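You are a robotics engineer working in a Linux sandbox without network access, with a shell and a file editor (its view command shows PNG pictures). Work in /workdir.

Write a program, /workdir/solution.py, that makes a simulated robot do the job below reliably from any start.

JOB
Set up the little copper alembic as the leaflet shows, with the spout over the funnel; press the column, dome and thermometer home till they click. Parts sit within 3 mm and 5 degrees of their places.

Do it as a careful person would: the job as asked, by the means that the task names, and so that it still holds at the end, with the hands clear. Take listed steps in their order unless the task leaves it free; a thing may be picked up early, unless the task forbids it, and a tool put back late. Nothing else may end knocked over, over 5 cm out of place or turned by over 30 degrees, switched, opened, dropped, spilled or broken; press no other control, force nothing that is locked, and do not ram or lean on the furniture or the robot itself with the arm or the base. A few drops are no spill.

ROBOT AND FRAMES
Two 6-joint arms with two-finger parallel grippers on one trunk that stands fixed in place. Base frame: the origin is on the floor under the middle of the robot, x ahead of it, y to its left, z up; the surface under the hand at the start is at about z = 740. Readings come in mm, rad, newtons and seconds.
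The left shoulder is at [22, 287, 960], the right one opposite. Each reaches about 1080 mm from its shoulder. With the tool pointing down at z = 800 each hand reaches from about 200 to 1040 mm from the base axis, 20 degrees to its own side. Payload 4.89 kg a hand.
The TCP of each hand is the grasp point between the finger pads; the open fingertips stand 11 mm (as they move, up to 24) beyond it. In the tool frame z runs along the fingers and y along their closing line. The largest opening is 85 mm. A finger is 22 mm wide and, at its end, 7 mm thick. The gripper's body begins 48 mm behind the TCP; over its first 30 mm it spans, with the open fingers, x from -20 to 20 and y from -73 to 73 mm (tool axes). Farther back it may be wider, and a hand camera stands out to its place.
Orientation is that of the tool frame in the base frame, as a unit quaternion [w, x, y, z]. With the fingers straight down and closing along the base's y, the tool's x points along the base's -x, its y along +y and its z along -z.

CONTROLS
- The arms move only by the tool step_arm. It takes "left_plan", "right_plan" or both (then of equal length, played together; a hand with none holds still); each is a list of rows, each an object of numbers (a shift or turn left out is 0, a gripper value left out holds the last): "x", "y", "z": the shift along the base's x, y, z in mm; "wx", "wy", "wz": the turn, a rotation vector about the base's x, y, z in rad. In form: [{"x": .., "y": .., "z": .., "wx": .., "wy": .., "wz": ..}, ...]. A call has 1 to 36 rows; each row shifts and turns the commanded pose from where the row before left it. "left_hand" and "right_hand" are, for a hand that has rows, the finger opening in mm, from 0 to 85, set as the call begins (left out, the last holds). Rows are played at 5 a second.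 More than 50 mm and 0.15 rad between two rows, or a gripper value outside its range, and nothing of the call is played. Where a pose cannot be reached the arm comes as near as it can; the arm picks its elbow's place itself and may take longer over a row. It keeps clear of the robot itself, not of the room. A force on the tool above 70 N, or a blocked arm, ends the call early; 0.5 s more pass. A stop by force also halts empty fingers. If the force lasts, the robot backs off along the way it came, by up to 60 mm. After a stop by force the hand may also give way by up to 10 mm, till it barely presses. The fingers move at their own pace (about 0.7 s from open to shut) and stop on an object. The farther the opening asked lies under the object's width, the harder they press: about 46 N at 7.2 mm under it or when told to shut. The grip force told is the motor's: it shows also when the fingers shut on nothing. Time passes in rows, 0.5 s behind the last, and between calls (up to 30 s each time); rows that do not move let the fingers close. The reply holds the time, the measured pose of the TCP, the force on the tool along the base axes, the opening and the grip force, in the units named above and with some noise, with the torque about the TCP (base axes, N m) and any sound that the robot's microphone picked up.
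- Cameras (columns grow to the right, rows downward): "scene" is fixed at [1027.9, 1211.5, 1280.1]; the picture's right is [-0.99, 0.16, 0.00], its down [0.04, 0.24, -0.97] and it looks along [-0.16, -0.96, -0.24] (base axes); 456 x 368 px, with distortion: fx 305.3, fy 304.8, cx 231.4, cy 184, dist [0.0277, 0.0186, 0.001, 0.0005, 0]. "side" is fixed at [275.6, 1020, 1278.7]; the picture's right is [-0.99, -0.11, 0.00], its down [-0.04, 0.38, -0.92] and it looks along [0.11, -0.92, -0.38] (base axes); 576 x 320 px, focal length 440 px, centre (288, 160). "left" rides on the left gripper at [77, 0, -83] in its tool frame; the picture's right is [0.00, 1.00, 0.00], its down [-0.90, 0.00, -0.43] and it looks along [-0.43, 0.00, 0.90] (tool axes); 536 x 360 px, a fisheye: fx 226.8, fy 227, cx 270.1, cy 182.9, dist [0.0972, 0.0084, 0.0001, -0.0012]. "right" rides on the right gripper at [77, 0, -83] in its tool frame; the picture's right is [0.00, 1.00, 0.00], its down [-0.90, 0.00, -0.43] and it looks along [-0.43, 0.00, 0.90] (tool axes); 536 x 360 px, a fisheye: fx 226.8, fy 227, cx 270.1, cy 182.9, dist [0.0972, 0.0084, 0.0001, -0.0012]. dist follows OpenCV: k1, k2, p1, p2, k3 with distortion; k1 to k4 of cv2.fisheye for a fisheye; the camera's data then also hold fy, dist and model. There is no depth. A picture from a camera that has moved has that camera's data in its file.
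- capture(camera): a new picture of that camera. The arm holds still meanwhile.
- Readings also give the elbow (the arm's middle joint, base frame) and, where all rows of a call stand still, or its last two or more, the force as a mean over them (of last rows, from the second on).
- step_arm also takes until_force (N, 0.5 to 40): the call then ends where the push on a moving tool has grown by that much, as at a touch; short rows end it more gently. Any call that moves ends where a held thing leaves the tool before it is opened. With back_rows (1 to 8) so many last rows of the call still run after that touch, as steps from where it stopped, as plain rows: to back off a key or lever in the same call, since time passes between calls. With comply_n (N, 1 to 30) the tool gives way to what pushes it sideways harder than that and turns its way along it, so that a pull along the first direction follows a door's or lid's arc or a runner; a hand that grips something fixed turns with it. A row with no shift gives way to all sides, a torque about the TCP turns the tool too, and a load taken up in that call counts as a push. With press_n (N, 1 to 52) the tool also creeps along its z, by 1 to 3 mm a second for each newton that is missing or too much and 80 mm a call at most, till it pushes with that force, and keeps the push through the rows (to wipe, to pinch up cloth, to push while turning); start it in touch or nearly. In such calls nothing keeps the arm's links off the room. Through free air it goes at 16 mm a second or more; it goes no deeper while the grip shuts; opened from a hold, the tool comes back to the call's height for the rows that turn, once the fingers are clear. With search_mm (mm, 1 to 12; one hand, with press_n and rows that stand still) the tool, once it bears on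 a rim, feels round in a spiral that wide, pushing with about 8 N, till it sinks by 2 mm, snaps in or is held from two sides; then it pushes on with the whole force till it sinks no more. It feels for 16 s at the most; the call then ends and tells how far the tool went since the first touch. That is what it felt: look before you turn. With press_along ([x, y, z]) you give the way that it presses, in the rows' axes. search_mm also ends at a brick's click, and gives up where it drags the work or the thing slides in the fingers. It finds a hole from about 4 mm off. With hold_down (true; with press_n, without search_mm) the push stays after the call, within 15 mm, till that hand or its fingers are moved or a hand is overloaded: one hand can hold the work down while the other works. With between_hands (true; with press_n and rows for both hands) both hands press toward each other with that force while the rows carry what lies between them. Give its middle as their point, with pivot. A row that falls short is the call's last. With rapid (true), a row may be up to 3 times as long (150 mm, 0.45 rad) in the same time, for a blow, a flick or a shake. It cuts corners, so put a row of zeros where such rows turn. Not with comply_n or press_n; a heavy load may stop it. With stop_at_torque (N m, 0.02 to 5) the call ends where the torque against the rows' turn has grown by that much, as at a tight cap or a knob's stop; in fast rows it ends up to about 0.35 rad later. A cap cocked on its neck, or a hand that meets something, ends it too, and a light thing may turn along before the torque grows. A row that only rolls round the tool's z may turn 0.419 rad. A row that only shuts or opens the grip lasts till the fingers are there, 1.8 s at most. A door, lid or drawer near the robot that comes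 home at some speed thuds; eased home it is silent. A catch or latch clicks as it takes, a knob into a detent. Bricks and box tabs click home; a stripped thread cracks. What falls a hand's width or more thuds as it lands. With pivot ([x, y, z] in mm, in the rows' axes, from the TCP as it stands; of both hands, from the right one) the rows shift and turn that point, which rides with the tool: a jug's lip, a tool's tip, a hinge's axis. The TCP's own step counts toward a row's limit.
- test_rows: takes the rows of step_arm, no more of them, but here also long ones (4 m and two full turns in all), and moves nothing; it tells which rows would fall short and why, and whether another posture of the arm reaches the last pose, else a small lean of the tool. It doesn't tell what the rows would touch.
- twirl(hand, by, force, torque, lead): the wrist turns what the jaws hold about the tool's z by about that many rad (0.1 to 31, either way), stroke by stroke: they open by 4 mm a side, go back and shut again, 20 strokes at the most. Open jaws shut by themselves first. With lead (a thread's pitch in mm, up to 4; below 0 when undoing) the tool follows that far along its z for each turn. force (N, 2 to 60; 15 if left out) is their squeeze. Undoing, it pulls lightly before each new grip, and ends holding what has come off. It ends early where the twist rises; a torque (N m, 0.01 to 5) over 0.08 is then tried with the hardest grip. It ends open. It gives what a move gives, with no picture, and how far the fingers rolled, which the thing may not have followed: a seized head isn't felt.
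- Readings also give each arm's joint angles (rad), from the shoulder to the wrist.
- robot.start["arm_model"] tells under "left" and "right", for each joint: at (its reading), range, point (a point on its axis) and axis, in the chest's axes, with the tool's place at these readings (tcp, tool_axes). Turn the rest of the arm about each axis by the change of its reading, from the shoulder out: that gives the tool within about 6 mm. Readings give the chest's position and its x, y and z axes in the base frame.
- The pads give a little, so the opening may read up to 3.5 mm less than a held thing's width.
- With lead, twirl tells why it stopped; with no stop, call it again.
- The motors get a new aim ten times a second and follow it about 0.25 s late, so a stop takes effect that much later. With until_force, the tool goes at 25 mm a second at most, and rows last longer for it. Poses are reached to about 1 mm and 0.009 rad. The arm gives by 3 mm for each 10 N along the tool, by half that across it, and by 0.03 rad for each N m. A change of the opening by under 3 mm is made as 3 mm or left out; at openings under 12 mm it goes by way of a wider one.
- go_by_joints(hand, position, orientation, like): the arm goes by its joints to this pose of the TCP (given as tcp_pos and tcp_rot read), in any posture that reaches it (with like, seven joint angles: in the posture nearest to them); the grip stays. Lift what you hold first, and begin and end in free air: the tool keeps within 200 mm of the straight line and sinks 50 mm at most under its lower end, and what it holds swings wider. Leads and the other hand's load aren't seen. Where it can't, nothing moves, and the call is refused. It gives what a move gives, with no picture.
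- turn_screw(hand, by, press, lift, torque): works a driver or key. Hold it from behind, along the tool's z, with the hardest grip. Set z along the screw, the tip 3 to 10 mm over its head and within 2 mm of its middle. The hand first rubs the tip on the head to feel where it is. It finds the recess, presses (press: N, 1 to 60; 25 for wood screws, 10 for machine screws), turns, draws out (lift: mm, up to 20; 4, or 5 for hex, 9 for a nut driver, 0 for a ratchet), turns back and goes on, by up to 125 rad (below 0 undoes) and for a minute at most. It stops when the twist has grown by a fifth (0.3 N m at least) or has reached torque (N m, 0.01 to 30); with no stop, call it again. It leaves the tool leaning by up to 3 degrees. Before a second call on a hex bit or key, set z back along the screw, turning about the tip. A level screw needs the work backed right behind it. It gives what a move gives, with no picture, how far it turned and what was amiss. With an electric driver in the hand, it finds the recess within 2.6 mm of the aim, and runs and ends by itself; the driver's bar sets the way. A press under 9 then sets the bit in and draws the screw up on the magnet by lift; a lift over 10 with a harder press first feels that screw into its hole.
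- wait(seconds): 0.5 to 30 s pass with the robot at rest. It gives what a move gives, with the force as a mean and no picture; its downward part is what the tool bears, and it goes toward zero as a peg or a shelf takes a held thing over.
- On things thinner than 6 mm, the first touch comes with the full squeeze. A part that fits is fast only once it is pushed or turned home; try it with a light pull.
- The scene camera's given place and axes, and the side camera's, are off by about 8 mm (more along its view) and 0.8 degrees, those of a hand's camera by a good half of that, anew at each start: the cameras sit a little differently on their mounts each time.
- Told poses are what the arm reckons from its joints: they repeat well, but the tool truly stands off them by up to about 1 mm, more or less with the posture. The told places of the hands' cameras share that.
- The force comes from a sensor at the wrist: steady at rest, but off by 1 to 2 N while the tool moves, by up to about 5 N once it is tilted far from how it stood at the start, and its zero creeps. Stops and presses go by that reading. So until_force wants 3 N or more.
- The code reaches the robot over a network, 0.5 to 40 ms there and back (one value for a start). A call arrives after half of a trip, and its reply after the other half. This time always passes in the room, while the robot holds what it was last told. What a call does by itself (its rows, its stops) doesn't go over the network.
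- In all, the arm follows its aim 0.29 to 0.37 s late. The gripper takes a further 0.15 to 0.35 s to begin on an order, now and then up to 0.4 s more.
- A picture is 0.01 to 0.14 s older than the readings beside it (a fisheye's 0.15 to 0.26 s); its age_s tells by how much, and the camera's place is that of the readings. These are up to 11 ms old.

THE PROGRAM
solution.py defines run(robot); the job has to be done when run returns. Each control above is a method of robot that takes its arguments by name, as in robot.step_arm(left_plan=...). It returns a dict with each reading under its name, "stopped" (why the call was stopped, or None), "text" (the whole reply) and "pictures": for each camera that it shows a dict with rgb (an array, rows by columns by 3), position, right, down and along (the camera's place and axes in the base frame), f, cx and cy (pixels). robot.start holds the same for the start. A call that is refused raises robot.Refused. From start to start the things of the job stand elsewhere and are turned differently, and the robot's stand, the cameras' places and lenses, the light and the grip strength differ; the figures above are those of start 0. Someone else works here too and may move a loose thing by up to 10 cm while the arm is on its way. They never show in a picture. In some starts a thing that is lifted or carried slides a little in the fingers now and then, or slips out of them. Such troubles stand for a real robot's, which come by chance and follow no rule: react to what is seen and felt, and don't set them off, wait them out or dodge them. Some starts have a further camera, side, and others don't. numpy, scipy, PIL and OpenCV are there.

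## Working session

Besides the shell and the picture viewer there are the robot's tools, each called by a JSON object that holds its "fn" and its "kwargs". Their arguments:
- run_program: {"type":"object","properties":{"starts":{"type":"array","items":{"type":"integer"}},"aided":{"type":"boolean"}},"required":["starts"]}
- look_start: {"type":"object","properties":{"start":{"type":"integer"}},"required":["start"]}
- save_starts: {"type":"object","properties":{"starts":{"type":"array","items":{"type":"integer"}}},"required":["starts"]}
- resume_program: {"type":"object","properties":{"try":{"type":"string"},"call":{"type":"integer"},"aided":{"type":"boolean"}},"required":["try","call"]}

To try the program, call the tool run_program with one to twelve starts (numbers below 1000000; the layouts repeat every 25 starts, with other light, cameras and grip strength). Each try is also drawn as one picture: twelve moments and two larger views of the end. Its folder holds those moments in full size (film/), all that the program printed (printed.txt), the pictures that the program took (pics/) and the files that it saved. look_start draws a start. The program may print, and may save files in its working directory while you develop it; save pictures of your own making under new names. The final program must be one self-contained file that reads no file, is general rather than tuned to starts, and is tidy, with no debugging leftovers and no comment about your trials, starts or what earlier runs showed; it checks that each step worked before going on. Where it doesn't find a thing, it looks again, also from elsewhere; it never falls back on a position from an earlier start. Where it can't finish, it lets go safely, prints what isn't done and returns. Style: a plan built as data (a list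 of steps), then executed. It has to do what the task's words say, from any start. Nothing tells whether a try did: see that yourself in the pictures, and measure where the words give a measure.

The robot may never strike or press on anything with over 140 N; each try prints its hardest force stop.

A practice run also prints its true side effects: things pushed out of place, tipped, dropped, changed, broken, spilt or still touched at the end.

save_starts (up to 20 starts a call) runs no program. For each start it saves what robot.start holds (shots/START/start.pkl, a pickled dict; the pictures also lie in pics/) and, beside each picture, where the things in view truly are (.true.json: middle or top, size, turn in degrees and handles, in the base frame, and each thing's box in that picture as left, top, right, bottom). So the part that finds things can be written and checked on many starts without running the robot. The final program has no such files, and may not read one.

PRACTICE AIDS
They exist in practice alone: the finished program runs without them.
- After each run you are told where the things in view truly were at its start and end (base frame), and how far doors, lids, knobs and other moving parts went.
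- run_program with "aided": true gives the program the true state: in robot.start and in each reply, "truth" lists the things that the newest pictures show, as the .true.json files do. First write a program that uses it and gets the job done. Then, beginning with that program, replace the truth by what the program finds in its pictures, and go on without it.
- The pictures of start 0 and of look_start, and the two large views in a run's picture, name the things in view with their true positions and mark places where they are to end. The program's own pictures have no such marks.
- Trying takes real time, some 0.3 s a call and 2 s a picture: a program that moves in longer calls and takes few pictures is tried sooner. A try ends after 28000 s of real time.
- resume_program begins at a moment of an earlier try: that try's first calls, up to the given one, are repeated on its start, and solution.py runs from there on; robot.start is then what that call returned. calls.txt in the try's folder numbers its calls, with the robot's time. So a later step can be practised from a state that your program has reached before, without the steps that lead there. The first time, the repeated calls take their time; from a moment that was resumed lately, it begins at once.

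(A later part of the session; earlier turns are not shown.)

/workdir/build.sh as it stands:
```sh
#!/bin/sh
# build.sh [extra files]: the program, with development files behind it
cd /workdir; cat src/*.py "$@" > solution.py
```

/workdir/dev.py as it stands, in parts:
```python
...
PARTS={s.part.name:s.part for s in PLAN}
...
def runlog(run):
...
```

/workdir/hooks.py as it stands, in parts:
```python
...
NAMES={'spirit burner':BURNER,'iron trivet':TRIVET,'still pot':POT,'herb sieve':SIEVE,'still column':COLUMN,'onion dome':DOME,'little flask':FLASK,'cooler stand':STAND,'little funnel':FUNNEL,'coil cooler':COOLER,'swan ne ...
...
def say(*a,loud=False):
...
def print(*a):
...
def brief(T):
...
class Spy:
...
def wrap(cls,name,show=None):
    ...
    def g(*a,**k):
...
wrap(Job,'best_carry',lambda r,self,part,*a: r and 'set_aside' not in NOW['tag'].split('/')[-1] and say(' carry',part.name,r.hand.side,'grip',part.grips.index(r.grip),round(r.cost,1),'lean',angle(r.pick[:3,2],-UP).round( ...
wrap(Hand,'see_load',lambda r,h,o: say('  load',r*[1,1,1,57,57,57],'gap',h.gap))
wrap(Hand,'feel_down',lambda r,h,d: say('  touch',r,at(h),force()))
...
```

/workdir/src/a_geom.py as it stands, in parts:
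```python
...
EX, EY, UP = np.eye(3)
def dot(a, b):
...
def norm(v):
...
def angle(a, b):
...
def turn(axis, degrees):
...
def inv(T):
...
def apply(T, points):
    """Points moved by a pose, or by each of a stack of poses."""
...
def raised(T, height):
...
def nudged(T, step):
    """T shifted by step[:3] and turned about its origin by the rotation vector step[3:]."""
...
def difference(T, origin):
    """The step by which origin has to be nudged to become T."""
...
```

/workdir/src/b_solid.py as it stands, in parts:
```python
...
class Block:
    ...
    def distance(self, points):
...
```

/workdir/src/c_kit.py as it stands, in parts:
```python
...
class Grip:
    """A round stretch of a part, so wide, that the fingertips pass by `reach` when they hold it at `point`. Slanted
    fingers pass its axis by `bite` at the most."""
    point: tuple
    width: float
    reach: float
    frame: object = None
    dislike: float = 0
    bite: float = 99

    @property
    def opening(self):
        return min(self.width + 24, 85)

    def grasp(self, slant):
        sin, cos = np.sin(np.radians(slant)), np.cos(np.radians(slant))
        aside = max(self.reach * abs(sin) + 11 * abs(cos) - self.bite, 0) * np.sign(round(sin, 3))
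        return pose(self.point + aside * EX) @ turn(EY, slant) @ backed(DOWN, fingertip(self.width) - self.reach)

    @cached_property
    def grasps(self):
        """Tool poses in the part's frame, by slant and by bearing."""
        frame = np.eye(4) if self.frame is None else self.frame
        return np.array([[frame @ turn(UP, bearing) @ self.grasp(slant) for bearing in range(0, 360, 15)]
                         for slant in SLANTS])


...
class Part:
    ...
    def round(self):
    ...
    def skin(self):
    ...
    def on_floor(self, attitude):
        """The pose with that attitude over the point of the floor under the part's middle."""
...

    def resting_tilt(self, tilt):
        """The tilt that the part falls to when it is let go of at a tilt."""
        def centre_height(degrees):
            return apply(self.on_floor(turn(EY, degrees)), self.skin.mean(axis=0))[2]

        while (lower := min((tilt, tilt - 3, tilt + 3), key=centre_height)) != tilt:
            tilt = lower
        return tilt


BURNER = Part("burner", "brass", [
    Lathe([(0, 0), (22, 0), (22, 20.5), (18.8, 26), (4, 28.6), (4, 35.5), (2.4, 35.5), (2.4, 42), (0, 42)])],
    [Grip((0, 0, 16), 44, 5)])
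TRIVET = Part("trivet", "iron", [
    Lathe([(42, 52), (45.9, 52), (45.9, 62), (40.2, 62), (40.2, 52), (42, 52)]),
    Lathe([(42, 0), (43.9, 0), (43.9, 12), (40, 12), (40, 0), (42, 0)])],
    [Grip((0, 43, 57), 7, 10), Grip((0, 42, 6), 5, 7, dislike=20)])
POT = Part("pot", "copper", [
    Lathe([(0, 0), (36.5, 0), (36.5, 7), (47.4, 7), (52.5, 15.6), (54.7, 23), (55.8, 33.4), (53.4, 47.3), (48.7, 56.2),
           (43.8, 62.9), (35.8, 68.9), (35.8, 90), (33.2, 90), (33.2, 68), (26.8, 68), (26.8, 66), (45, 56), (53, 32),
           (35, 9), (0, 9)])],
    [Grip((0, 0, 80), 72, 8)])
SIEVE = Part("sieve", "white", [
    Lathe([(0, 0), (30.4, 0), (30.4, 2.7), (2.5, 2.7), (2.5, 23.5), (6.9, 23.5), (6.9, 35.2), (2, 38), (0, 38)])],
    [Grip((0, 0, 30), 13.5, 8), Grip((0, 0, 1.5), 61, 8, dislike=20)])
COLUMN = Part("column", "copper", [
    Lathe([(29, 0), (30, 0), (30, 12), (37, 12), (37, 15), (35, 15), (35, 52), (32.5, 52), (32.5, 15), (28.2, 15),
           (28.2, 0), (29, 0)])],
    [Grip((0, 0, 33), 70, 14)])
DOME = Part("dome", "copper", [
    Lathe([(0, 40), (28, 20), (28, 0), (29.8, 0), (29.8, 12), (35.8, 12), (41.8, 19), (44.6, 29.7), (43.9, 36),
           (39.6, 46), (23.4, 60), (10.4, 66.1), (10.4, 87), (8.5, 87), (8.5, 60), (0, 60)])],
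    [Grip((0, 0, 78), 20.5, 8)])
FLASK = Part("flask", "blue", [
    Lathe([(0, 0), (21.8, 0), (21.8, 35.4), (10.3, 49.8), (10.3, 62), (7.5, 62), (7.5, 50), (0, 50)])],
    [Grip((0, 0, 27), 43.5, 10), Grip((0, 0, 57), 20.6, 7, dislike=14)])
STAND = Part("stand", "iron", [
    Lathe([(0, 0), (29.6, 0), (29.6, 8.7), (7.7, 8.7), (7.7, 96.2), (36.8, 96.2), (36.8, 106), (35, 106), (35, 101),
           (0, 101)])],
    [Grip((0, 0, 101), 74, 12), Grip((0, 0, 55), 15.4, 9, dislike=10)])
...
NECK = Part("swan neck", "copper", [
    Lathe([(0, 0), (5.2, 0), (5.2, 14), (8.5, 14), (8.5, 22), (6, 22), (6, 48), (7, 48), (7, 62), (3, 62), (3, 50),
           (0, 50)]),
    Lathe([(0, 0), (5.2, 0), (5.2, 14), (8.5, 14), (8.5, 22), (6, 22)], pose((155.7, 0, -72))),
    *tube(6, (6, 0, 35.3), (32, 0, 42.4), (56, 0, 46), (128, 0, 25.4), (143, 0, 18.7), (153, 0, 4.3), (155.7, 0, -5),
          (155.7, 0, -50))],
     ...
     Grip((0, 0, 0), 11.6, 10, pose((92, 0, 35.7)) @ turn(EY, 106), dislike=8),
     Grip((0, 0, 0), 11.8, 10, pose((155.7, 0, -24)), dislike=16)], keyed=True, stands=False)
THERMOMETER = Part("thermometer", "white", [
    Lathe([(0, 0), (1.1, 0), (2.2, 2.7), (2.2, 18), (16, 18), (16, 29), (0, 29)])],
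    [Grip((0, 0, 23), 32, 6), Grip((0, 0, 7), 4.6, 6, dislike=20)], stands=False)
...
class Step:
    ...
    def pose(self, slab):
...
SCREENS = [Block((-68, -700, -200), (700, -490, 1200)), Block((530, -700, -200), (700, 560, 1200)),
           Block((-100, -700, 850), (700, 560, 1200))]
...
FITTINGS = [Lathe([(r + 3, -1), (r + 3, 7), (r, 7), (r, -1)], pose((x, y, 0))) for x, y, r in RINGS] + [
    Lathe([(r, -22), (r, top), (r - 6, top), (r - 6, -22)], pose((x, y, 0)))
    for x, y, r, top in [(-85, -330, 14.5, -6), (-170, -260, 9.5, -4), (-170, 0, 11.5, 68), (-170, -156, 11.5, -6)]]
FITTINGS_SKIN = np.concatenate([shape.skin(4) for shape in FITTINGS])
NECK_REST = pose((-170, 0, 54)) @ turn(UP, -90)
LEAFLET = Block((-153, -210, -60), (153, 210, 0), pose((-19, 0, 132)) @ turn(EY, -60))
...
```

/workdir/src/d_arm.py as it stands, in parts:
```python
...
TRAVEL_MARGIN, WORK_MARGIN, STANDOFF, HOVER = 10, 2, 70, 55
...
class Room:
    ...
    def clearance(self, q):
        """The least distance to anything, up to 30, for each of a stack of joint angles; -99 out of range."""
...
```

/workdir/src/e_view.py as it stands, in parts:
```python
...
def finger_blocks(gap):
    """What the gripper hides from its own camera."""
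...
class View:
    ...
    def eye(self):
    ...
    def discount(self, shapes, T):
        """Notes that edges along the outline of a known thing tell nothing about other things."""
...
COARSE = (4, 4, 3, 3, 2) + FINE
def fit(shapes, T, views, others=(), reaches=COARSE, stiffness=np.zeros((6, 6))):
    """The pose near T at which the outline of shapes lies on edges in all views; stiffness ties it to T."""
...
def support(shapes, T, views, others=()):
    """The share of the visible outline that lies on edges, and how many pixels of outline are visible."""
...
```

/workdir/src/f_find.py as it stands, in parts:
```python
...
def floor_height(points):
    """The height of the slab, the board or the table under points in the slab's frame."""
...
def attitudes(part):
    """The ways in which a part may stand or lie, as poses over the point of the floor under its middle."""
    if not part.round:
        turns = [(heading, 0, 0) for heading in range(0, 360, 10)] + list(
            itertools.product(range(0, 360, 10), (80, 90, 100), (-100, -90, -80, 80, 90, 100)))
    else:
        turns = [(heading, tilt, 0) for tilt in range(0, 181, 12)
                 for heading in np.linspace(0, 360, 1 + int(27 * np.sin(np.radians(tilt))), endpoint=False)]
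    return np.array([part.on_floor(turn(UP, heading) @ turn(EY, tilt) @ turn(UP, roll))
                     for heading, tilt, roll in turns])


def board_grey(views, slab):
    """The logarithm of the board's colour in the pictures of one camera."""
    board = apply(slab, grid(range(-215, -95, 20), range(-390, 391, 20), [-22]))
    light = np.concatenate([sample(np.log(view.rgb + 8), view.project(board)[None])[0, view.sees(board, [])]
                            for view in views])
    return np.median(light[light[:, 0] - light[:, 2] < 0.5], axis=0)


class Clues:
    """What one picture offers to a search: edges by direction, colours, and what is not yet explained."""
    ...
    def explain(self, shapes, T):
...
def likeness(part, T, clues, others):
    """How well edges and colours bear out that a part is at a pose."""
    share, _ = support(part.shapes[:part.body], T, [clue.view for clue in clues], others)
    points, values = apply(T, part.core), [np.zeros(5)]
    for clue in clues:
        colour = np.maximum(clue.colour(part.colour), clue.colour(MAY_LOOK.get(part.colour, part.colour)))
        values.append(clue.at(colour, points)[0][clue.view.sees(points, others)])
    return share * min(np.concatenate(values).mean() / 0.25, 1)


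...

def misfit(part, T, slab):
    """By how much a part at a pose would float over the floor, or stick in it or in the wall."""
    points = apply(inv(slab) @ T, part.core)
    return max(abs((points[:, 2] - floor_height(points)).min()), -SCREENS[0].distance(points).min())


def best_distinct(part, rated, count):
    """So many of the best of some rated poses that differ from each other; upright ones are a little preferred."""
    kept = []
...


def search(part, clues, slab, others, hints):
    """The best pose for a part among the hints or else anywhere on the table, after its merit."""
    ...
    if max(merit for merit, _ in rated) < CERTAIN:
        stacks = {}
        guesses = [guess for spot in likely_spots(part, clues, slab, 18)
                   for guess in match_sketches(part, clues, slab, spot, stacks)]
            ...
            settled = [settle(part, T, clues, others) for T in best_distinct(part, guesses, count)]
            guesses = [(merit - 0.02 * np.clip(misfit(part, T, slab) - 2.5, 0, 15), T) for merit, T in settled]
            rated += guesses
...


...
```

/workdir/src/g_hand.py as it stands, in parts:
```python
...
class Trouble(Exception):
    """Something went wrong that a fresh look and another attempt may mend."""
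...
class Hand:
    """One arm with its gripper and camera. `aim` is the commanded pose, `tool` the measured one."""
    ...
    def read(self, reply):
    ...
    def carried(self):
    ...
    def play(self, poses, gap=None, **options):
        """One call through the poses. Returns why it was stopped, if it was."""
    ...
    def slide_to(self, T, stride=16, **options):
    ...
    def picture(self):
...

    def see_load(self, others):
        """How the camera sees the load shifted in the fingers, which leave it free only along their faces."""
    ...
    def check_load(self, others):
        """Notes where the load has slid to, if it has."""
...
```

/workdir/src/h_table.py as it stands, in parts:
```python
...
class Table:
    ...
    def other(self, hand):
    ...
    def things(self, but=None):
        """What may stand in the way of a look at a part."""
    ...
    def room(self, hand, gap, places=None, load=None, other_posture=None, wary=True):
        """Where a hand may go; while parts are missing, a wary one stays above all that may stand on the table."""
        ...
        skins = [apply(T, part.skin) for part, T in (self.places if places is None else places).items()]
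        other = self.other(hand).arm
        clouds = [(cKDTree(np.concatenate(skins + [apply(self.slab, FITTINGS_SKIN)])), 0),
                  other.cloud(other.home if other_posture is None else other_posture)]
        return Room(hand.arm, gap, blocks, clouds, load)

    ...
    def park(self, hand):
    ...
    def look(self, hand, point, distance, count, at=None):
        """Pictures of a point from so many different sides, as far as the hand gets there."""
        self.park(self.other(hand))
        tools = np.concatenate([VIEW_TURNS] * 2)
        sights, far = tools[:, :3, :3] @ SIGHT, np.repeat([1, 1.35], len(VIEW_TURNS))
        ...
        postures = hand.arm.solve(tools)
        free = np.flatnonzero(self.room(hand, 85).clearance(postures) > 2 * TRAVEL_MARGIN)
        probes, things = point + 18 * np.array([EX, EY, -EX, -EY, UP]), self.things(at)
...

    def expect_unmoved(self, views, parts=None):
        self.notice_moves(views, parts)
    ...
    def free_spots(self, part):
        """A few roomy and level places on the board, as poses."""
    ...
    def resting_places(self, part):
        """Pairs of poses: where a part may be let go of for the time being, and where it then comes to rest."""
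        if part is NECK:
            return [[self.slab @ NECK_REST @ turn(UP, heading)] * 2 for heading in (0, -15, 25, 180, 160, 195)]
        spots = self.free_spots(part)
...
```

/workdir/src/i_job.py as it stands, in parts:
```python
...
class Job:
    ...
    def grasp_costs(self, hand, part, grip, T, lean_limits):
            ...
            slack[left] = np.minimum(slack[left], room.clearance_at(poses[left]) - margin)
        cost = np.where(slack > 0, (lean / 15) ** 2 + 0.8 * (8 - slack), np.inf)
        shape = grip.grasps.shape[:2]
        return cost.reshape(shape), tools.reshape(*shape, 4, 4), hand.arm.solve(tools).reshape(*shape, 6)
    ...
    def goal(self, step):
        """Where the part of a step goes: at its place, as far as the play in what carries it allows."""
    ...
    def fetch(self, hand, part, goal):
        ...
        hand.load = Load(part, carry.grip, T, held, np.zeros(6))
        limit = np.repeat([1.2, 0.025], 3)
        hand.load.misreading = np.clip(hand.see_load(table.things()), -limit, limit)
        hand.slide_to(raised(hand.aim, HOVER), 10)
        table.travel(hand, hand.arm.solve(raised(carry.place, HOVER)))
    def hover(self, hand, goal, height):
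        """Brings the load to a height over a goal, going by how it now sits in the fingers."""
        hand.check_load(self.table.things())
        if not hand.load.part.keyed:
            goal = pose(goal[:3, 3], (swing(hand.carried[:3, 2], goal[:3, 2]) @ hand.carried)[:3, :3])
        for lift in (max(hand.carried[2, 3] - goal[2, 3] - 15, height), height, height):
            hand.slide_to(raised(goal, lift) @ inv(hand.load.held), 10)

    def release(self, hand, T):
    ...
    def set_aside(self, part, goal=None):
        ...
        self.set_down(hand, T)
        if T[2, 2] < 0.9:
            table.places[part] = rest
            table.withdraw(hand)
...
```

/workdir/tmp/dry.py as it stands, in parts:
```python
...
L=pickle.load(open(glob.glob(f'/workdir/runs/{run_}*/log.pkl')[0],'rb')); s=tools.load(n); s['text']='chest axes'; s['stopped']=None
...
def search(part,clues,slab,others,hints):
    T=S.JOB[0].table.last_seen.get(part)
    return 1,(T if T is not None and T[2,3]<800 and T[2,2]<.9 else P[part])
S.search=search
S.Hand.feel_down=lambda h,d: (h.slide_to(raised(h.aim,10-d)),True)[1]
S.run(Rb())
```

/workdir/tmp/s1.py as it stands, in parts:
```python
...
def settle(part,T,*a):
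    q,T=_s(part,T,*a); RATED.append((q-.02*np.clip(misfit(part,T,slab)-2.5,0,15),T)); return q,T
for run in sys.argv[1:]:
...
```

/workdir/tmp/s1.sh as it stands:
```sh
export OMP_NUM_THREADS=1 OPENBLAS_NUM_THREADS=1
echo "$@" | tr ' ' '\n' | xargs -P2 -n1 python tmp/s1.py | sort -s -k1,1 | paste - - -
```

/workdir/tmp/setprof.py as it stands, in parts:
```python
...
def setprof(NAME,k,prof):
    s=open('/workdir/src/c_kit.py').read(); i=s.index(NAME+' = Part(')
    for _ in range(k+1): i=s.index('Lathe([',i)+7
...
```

```bash
cd /workdir; python - <<'E'
def sub(f,a,b,n=1):
    s=open(f).read(); assert s.count(a)>=1,(f,a); open(f,'w').write(s.replace(a,b))
def between(f,a,b,new):
    s=open(f).read(); i=s.index(a); j=s.index(b,i) if b else len(s); open(f,'w').write(s[:i]+new+s[j:])
K='src/c_kit.py'
sub(K,'''    fingers pass its axis by `bite` at the most."""''','''    fingers pass its axis by `bite` at the most. From a blind grip the hand's camera sees little of the part."""''')
sub(K,"    bite: float = 99\n","    bite: float = 99\n    blind: bool = False\n")
sub(K,"pose((155.7, 0, -24)), dislike=16)]","pose((155.7, 0, -24)), dislike=30, blind=True)]")
sub(K,'''    @cached_property
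    def radius(self):''','''    @cached_property
    def centroid(self):
        return self.skin.mean(axis=0)

    @cached_property
    def radius(self):''')
between(K,"    def resting_tilt(","\n\nBURNER",'''    def resting_tilt(self, tilt, roll=np.eye(4)):
        """The tilt about y that the part, rolled so, falls to when it is let go of at a tilt."""
        def centroid_height(degrees):
            return apply(self.on_floor(turn(EY, degrees) @ roll), self.centroid)[2]

        while (lower := min((tilt, tilt - 3, tilt + 3), key=centroid_height)) != tilt:
            tilt = lower
        return tilt
''')
F='src/f_find.py'
between(F,"    if not part.round:\n        turns","\n\ndef board_grey",'''    if part.round:
        turns = [turn(UP, heading) @ turn(EY, tilt) for tilt in range(0, 181, 12)
                 for heading in np.linspace(0, 360, 1 + int(27 * np.sin(np.radians(tilt))), endpoint=False)]
    else:
        rolls = [turn(EX, roll) for roll in range(-135, 136, 15)]
        leans = [turn(EY, part.resting_tilt(0, roll) + more) @ roll for roll in rolls for more in (-10, 0, 10)]
        turns = [turn(UP, heading) @ lean for heading in range(0, 360, 10) for lean in leans]
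    return np.array([part.on_floor(attitude) for attitude in turns])
''')
sub(F,"    return share * min(np.concatenate(values).mean() / 0.25, 1)","    return share * min(np.concatenate(values).mean() / (0.38 if part.colour == \"copper\" else 0.25), 1)")
between(F,"def misfit(","def best_distinct",'''def oddness(part, T, slab, skins):
    """What speaks against a pose: the part would float, or stick in the floor, the wall or another thing's skin."""
    points = apply(inv(slab) @ T, part.core)
    afloat = max(abs((points[:, 2] - floor_height(points)).min()), -SCREENS[0].distance(points).min())
    overlap = np.isfinite(skins.query(apply(T, part.core), distance_upper_bound=3)[0]).mean()
    return 0.02 * np.clip(afloat - 2.5, 0, 15) + max(overlap - 0.03, 0)


''')
sub(F,"        stacks = {}\n","        stacks, skins = {}, cKDTree(np.concatenate([apply(T, s.skin(5)) for shapes, T in others for s in shapes]))\n")
sub(F,"0.02 * np.clip(misfit(part, T, slab) - 2.5, 0, 15)","oddness(part, T, slab, skins)")
G='src/g_hand.py'
between(G,"    def see_load(",None,'''    def see_load(self, views, others):
        """How pictures show the load shifted in the fingers, which leave it free mainly along their faces; None if
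        they don't show it."""
        shapes, axes = self.load.part.shapes, np.kron(np.eye(2), self.tool[:3, :3])
        stiffness = axes @ np.diag([0.3, 30, 0.1, 3e4, 6e2, 3e4]) @ axes.T
        pivots = [turn(EY, pitch) @ self.load.held for pitch in range(-60, 61, 10)]
        slides = [raised(self.tool @ held, -drop) for held in pivots for drop in (0, 6, 12)]
        for starts in ([self.carried], slides):
            poses = [fit(shapes, T, views, others, COARSE, stiffness) for T in starts]
            share, T = max(((support(shapes, T, views, others)[0], T) for T in poses), key=lambda entry: entry[0])
            if share > 0.48:
                return difference(inv(self.tool) @ T, self.load.held)
        return None

    def note_shift(self, shift):
        if norm(shift[:3]) > 1.2 or norm(shift[3:]) > 0.025:
            self.load.held = nudged(self.load.held, shift)
''')
H='src/h_table.py'
sub(H,'''        self.park(self.other(hand))
        tools''','''        other = self.other(hand)
        if not other.load:
            self.park(other)
        tools''')
sub(H,"        free = np.flatnonzero(self.room(hand, 85).clearance(postures) > 2 * TRAVEL_MARGIN)","        free = np.flatnonzero(self.room(hand, 85, other_posture=other.posture).clearance(postures) > 2 * TRAVEL_MARGIN)")
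sub(H,'''    def expect_unmoved(''','''    def check_load(self, hand):
        """Notes where a load has slid to in the fingers; the other hand helps if the own camera can't tell."""
        load, helper = hand.load, self.other(hand)
        shift = None if load.grip.blind else hand.see_load([hand.picture()], self.things())
        if shift is not None:
            return hand.note_shift(shift - load.misreading)
        self.places[load.part] = hand.carried
        try:
            views = self.look(helper, apply(hand.carried, load.part.middle), 240, 3, load.part)
            self.park(helper)
        finally:
            del self.places[load.part]
        shift = hand.see_load(views, [(finger_blocks(hand.gap), hand.tool), *self.things()])
        if shift is not None:
            hand.note_shift(shift)

    def expect_unmoved(''')
between(H,"        if part is NECK:\n            return [[self.slab",None,'''        spots, headings = self.free_spots(part), range(0, 360, 45)
        if part is NECK:
            places = [self.slab @ NECK_REST @ turn(UP, heading) for heading in (0, -15, 25, 180, 160, 195)]
            places += [spot @ part.on_floor(turn(UP, heading) @ turn(EX, roll))
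                       for heading in headings for roll in (90, -90) for spot in spots[:2]]
            return list(zip(places, places))
        return [[spot @ part.on_floor(turn(UP, heading) @ turn(EY, t)) for t in (tilt, part.resting_tilt(tilt))]
                for tilt in (0, -45, -90) if tilt or part.stands
                for heading in (headings if tilt or part.keyed else [0]) for spot in spots]
''')
J='src/i_job.py'
sub(J,'''        limit = np.repeat([1.2, 0.025], 3)
        hand.load.misreading = np.clip(hand.see_load(table.things()), -limit, limit)
''','''        shift, limit = hand.see_load([hand.picture()], table.things()), np.repeat([1.2, 0.025], 3)
        if shift is not None:
            hand.load.misreading = np.clip(shift, -limit, limit)
''')
sub(J,"        hand.check_load(self.table.things())\n","        self.table.check_load(hand)\n")
sub(J,'''        for lift in (max(hand.carried[2, 3] - goal[2, 3] - 15, height), height, height):
            hand.slide_to(raised(goal, lift) @ inv(hand.load.held), 10)
''','''        for lift in (max(hand.carried[2, 3] - goal[2, 3] - 15, height), height, height):
            hand.slide_to(raised(goal, lift) @ inv(hand.load.held), 10, until_force=9)
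''')
sub(J,'''        cost = np.where(slack > 0, (lean / 15) ** 2 + 0.8 * (8 - slack), np.inf)
''','''        lever = dot(np.cross(apply(T, part.centroid) - tools[:, :3, 3], UP), tools[:, :3, 1])
        cost = np.where(slack > 0, (lean / 15) ** 2 + (lever / 15) ** 2 + 0.8 * (8 - slack), np.inf)
''')
sub(J,"        if T[2, 2] < 0.9:\n","        if T[2, 2] < 0.9:\n")
sub('hooks.py',"wrap(Hand,'see_load',lambda r,h,o: say('  load',r*[1,1,1,57,57,57],'gap',h.gap))","wrap(Hand,'see_load',lambda r,h,v,o: say('  load',len(v),r if r is None else r*[1,1,1,57,57,57],'gap',h.gap))")
sub('tmp/s1.py',"RATED.append((q-.02*np.clip(misfit(part,T,slab)-2.5,0,15),T))","RATED.append((q-oddness(part,T,slab,cKDTree(apply(slab,FITTINGS_SKIN))),T))")
E
cat > tmp/s2.py <<'E'
"s2.py RUN a b part: the search on the views between two calls"
exec(open('/workdir/dev.py').read())
run,a,b,name=sys.argv[1:5]; V,L=runlog(run); V=[v for v in V if int(a)<v.e['call']<=int(b)]; part=[p for k,p in PARTS.items() if k.startswith(name)][0]; slab=L['slab']
P={k:T for k,T in V[-1].e['places'].items() if k!=part.name}; others=[(FITTINGS[4:],slab),([LEAFLET],L['leaflet'])]+[(PARTS[k].shapes,T) for k,T in P.items()]
C=[Clues(v) for v in V]
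for c in C:
    c.view.discount(FITTINGS,slab)
    for s,T in others[1:]: c.explain(s,T)
R=[]; _o=oddness; _s=settle
def settle(part,T,*a): q,T=_s(part,T,*a); R.append([q,T]); return q,T
def oddness(part,T,*a):
    o=_o(part,T,*a); [r.append(o) for r in R if r[1] is T]; return o
t0=time.time(); q,T=search(part,C,slab,others,[]); print(len(V),'views',round(q,2),apply(T,part.middle),angle(T[:3,2],UP).round(),round(time.time()-t0),'s',[(t['centre'],t['tilt']) for v in V for t in v.e['truth'] or [] if NAMES.get(t['name'])==part.name][-1:])
print('  ',[(int(100*q),int(100*o),apply(T,part.middle).astype(int).tolist()) for q,T,o in R[:8]])
E
export OMP_NUM_THREADS=1; (python tmp/s2.py 014_start136 560 576 swan; python tmp/s2.py 014_start136 682 697 swan;  python tmp/s2.py 014_start136 588 635 swan) & (python tmp/s2.py 014_start127 401 416 funnel; python tmp/s2.py 014_start130 692 707 swan; python tmp/s2.py 014_start126 746 757 swan) ; wait
```

```text
5 views 0.59 [ 391.46 -372.3   762.55] 59.0 4 s [([391.0, -371.0, 763.0], 58)]
   [(43, 21, [389, -360, 756]), (59, 0, [391, -372, 762]), (59, 0, [390, -349, 773]), (52, 3, [387, -356, 779]), (49, 8, [393, -358, 779]), (48, 17, [394, -367, 757]), (45, 2, [392, -346, 775]), (41, 11, [390, -343, 768])]
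5 views 0.7 [427.35 -85.   780.41] 26.0 15 s [([428.0, -86.0, 778.0], 26)]
   [(70, 0, [427, -84, 780]), (27, 25, [413, -121, 781]), (23, 4, [456, -483, 780]), (21, 0, [461, -492, 771]), (14, 34, [440, -460, 758]), (15, 18, [483, -516, 759]), (28, 31, [531, -461, 765]), (17, 27, [568, -414, 774])]
5 views 0.51 [353.36 -19.72 764.09] 73.0 18 s [([352.0, -21.0, 764.0], 72)]
   [(48, 0, [353, -19, 763]), (32, 30, [354, -17, 776]), (13, 30, [382, -16, 766]), (17, 30, [393, 11, 753]), (25, 30, [361, -17, 758]), (21, 30, [298, -388, 797]), (17, 30, [363, -32, 781]), (13, 30, [392, 10, 757])]
5 views 0.68 [427.32 -85.16 780.17] 27.0 17 s [([428.0, -86.0, 778.0], 26)]
   [(68, 0, [427, -85, 780]), (38, 17, [424, -102, 781]), (32, 28, [412, -120, 784]), (64, 23, [296, -545, 768]), (39, 30, [328, -517, 791]), (29, 8, [537, -465, 795]), (18, 13, [464, -497, 779]), (22, 14, [454, -515, 770])]
5 views 0.71 [836.34  47.38 749.81] 93.0 14 s [([838.0, 44.0, 748.0], 92)]
   [(69, 0, [836, 47, 749]), (70, 0, [836, 47, 749]), (69, 0, [836, 47, 748]), (37, 30, [852, 103, 724]), (35, 30, [809, 53, 737]), (42, 30, [672, -432, 760]), (45, 30, [686, -470, 732]), (29, 30, [766, 31, 754])]
16 views 0.65 [427.7  -85.52 780.33] 26.0 19 s [([428.0, -86.0, 778.0], 26)]
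   [(65, 0, [427, -85, 780]), (49, 30, [792, -554, 778]), (44, 2, [427, -98, 780]), (37, 30, [773, -550, 785]), (37, 30, [683, -531, 764]), (34, 12, [540, 523, 798]), (22, 21, [826, 491, 797]), (20, 30, [661, -506, 753])]
```

```bash
cd /workdir; cp mishaps.py tmp/mishaps_lay.py; cat > mishaps.py <<'E'
# development only: drops parts at a random moment of the carry to exercise the recovery
DROP=[]; RNG=[None]
_init2=Job.__init__
def init2(self,robot):
    _init2(self,robot); g=RNG[0]=np.random.default_rng(int(np.sum(robot.start['pictures']['left']['rgb'],dtype=np.int64)))
    DROP.extend([NECK]+[[BURNER,TRIVET,POT,SIEVE,COLUMN,DOME,FLASK,STAND,THERMOMETER][k] for k in g.choice(9,3,False)])
    say('drop',[p.name for p in DROP],loud=True)
Job.__init__=init2
_swing=Hand.swing_to
def swing_to(self,posture,gap=None):
    if self.load and self.load.part in DROP:
        DROP.remove(self.load.part); q=self.posture; a=RNG[0].uniform(0,1)**2
        _swing(self,q+a*(posture-q)); self.load.lost=True; say('dropping at',brief(self.carried),loud=True)
        self.play([self.aim]*4,self.load.grip.opening); raise Trouble('test drop of '+self.load.part.name)
    _swing(self,posture,gap)
Hand.swing_to=swing_to
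E
python - <<'E'
s=open('/workdir/tmp/dry.py').read()
s=s.replace("    return 1,(T if","    if part is NECK and T is not None and T[2,3]>830: return 1,L['slab']@pose((-50,280,-22))@NECK.on_floor(turn(UP,40)@turn(EX,-90))\n    return 1,(T if")
open('/workdir/tmp/dry.py','w').write(s)
E
./build.sh hooks.py mishaps.py; time python tmp/dry.py 012_start75 2>&1 | tail -12; grep 'swan\|load 3' tmp/log.txt | tail -12 | cut -c1-150
```

```text
[0 0s cpu1] drop ['swan neck', 'trivet', 'pot', 'flask']
[82 186s cpu9] dropping at [-96.1 341.5  47.5] tilt 0.1 hd -0.0
[83 187s cpu9] !! While setting the trivet: test drop of trivet
[147 314s cpu16] dropping at [ 81.1 225.7  44.9] tilt 0.1 hd -0.0
[148 315s cpu16] !! While setting the pot: test drop of pot
[314 631s cpu34] dropping at [-111.1 -390.9   34.5] tilt 0.3 hd 0.8
[315 632s cpu34] !! While setting the flask: test drop of flask
[478 962s cpu55] dropping at [-37.4  30.9 232.1] tilt 0.3 hd -86.5
[479 963s cpu55] !! While setting the swan neck: test drop of swan neck
[613 1261s cpu66] !! The alembic is set up.
[613 1261s cpu66] end
[475 957s cpu55]   forget swan neck
[479 963s cpu55] !! While setting the swan neck: test drop of swan neck
[509 1041s cpu59]  carry swan neck left grip 4 60.4 lean 30.0 82.0
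[514 1056s cpu59]  measure swan neck [-112.7  234.   -13.6] tilt 90.0 hd 40.0 [100, 100] like 100 
[514 1056s cpu60]  carry swan neck left grip 4 60.4 lean 30.0 82.0
[516 1058s cpu60]   gone? swan neck False [100 100]
[516 1058s cpu60]  measure swan neck [-112.7  234.   -13.6] tilt 90.0 hd 40.0 [100, 100, 100] like 100 
[519 1063s cpu60]   gone? swan neck False [100 100]
[520 1064s cpu60]   forget swan neck
[524 1077s cpu61]  fetched swan neck for [ 15.  70. 245.] tilt 0.0 hd -84.5
[539 1110s cpu61]  measure swan neck [ 15.  70. 245.] tilt 0.0 hd -84.5 [100, 100, 100] like 100 
[547 1131s cpu62]  measure swan neck [ 15.  70. 245.] tilt 0.0 hd -84.5 [100, 100, 100] like 100 
real	1m6.007s
user	1m3.793s
sys	0m2.220s
```

```bash
cd /workdir; sed -i 's/turn(UP,40)@turn(EX,-90)/turn(UP,40)@turn(EX,90)/' tmp/dry.py; python tmp/dry.py 012_start75 2>&1 | tail -3; grep 'swan\|load 3' tmp/log.txt | tail -12 | cut -c1-150
```

```text
[479 963s cpu56] !! While setting the swan neck: test drop of swan neck
[616 1262s cpu70] !! The alembic is set up.
[616 1262s cpu70] end
[475 957s cpu55]   forget swan neck
[479 963s cpu56] !! While setting the swan neck: test drop of swan neck
[509 1041s cpu59]  carry swan neck left grip 3 77.3 lean 45.0 90.0
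[514 1056s cpu59]  measure swan neck [-106.2  226.3  -13.6] tilt 90.0 hd 40.0 [100, 100] like 100 
[514 1056s cpu60]  carry swan neck left grip 3 77.3 lean 45.0 90.0
[516 1058s cpu60]   gone? swan neck False [100 100]
[516 1058s cpu60]  measure swan neck [-106.2  226.3  -13.6] tilt 90.0 hd 40.0 [100, 100, 100] like 100 
[519 1063s cpu60]   gone? swan neck False [100 100]
[520 1064s cpu60]   forget swan neck
[526 1081s cpu66]  fetched swan neck for [ 15.  70. 245.] tilt 0.0 hd -84.5
[542 1110s cpu66]  measure swan neck [ 15.  70. 245.] tilt 0.0 hd -84.5 [100, 100, 100] like 100 
[550 1132s cpu67]  measure swan neck [ 15.  70. 245.] tilt 0.0 hd -84.5 [100, 100, 100] like 100 
```

```bash
cd /workdir; sed -i 's/^S.run(Rb())/for p in (S.NECK,S.POT,S.FUNNEL): p.grips[0].blind=bool(os.environ.get("BLIND"))\nS.run(Rb())/' tmp/dry.py; ./build.sh hooks.py; BLIND=1 python tmp/dry.py 012_start75 2>&1 | tail -3; grep 'load [023]' tmp/log.txt | cut -c1-150; ./build.sh hooks.py mishaps.py
```

```text
[469 931s cpu45] !! The alembic is set up.
[469 931s cpu45] end
[117 248s cpu12]   load 3 [0. 0. 0. 0. 0. 0.] gap 72.0
[308 606s cpu31]   load 3 [ 0. -0.  0.  0.  0. -0.] gap 41.0
[382 758s cpu40]   load 3 [ 0.  0.  0.  0. -0. -0.] gap 10
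```

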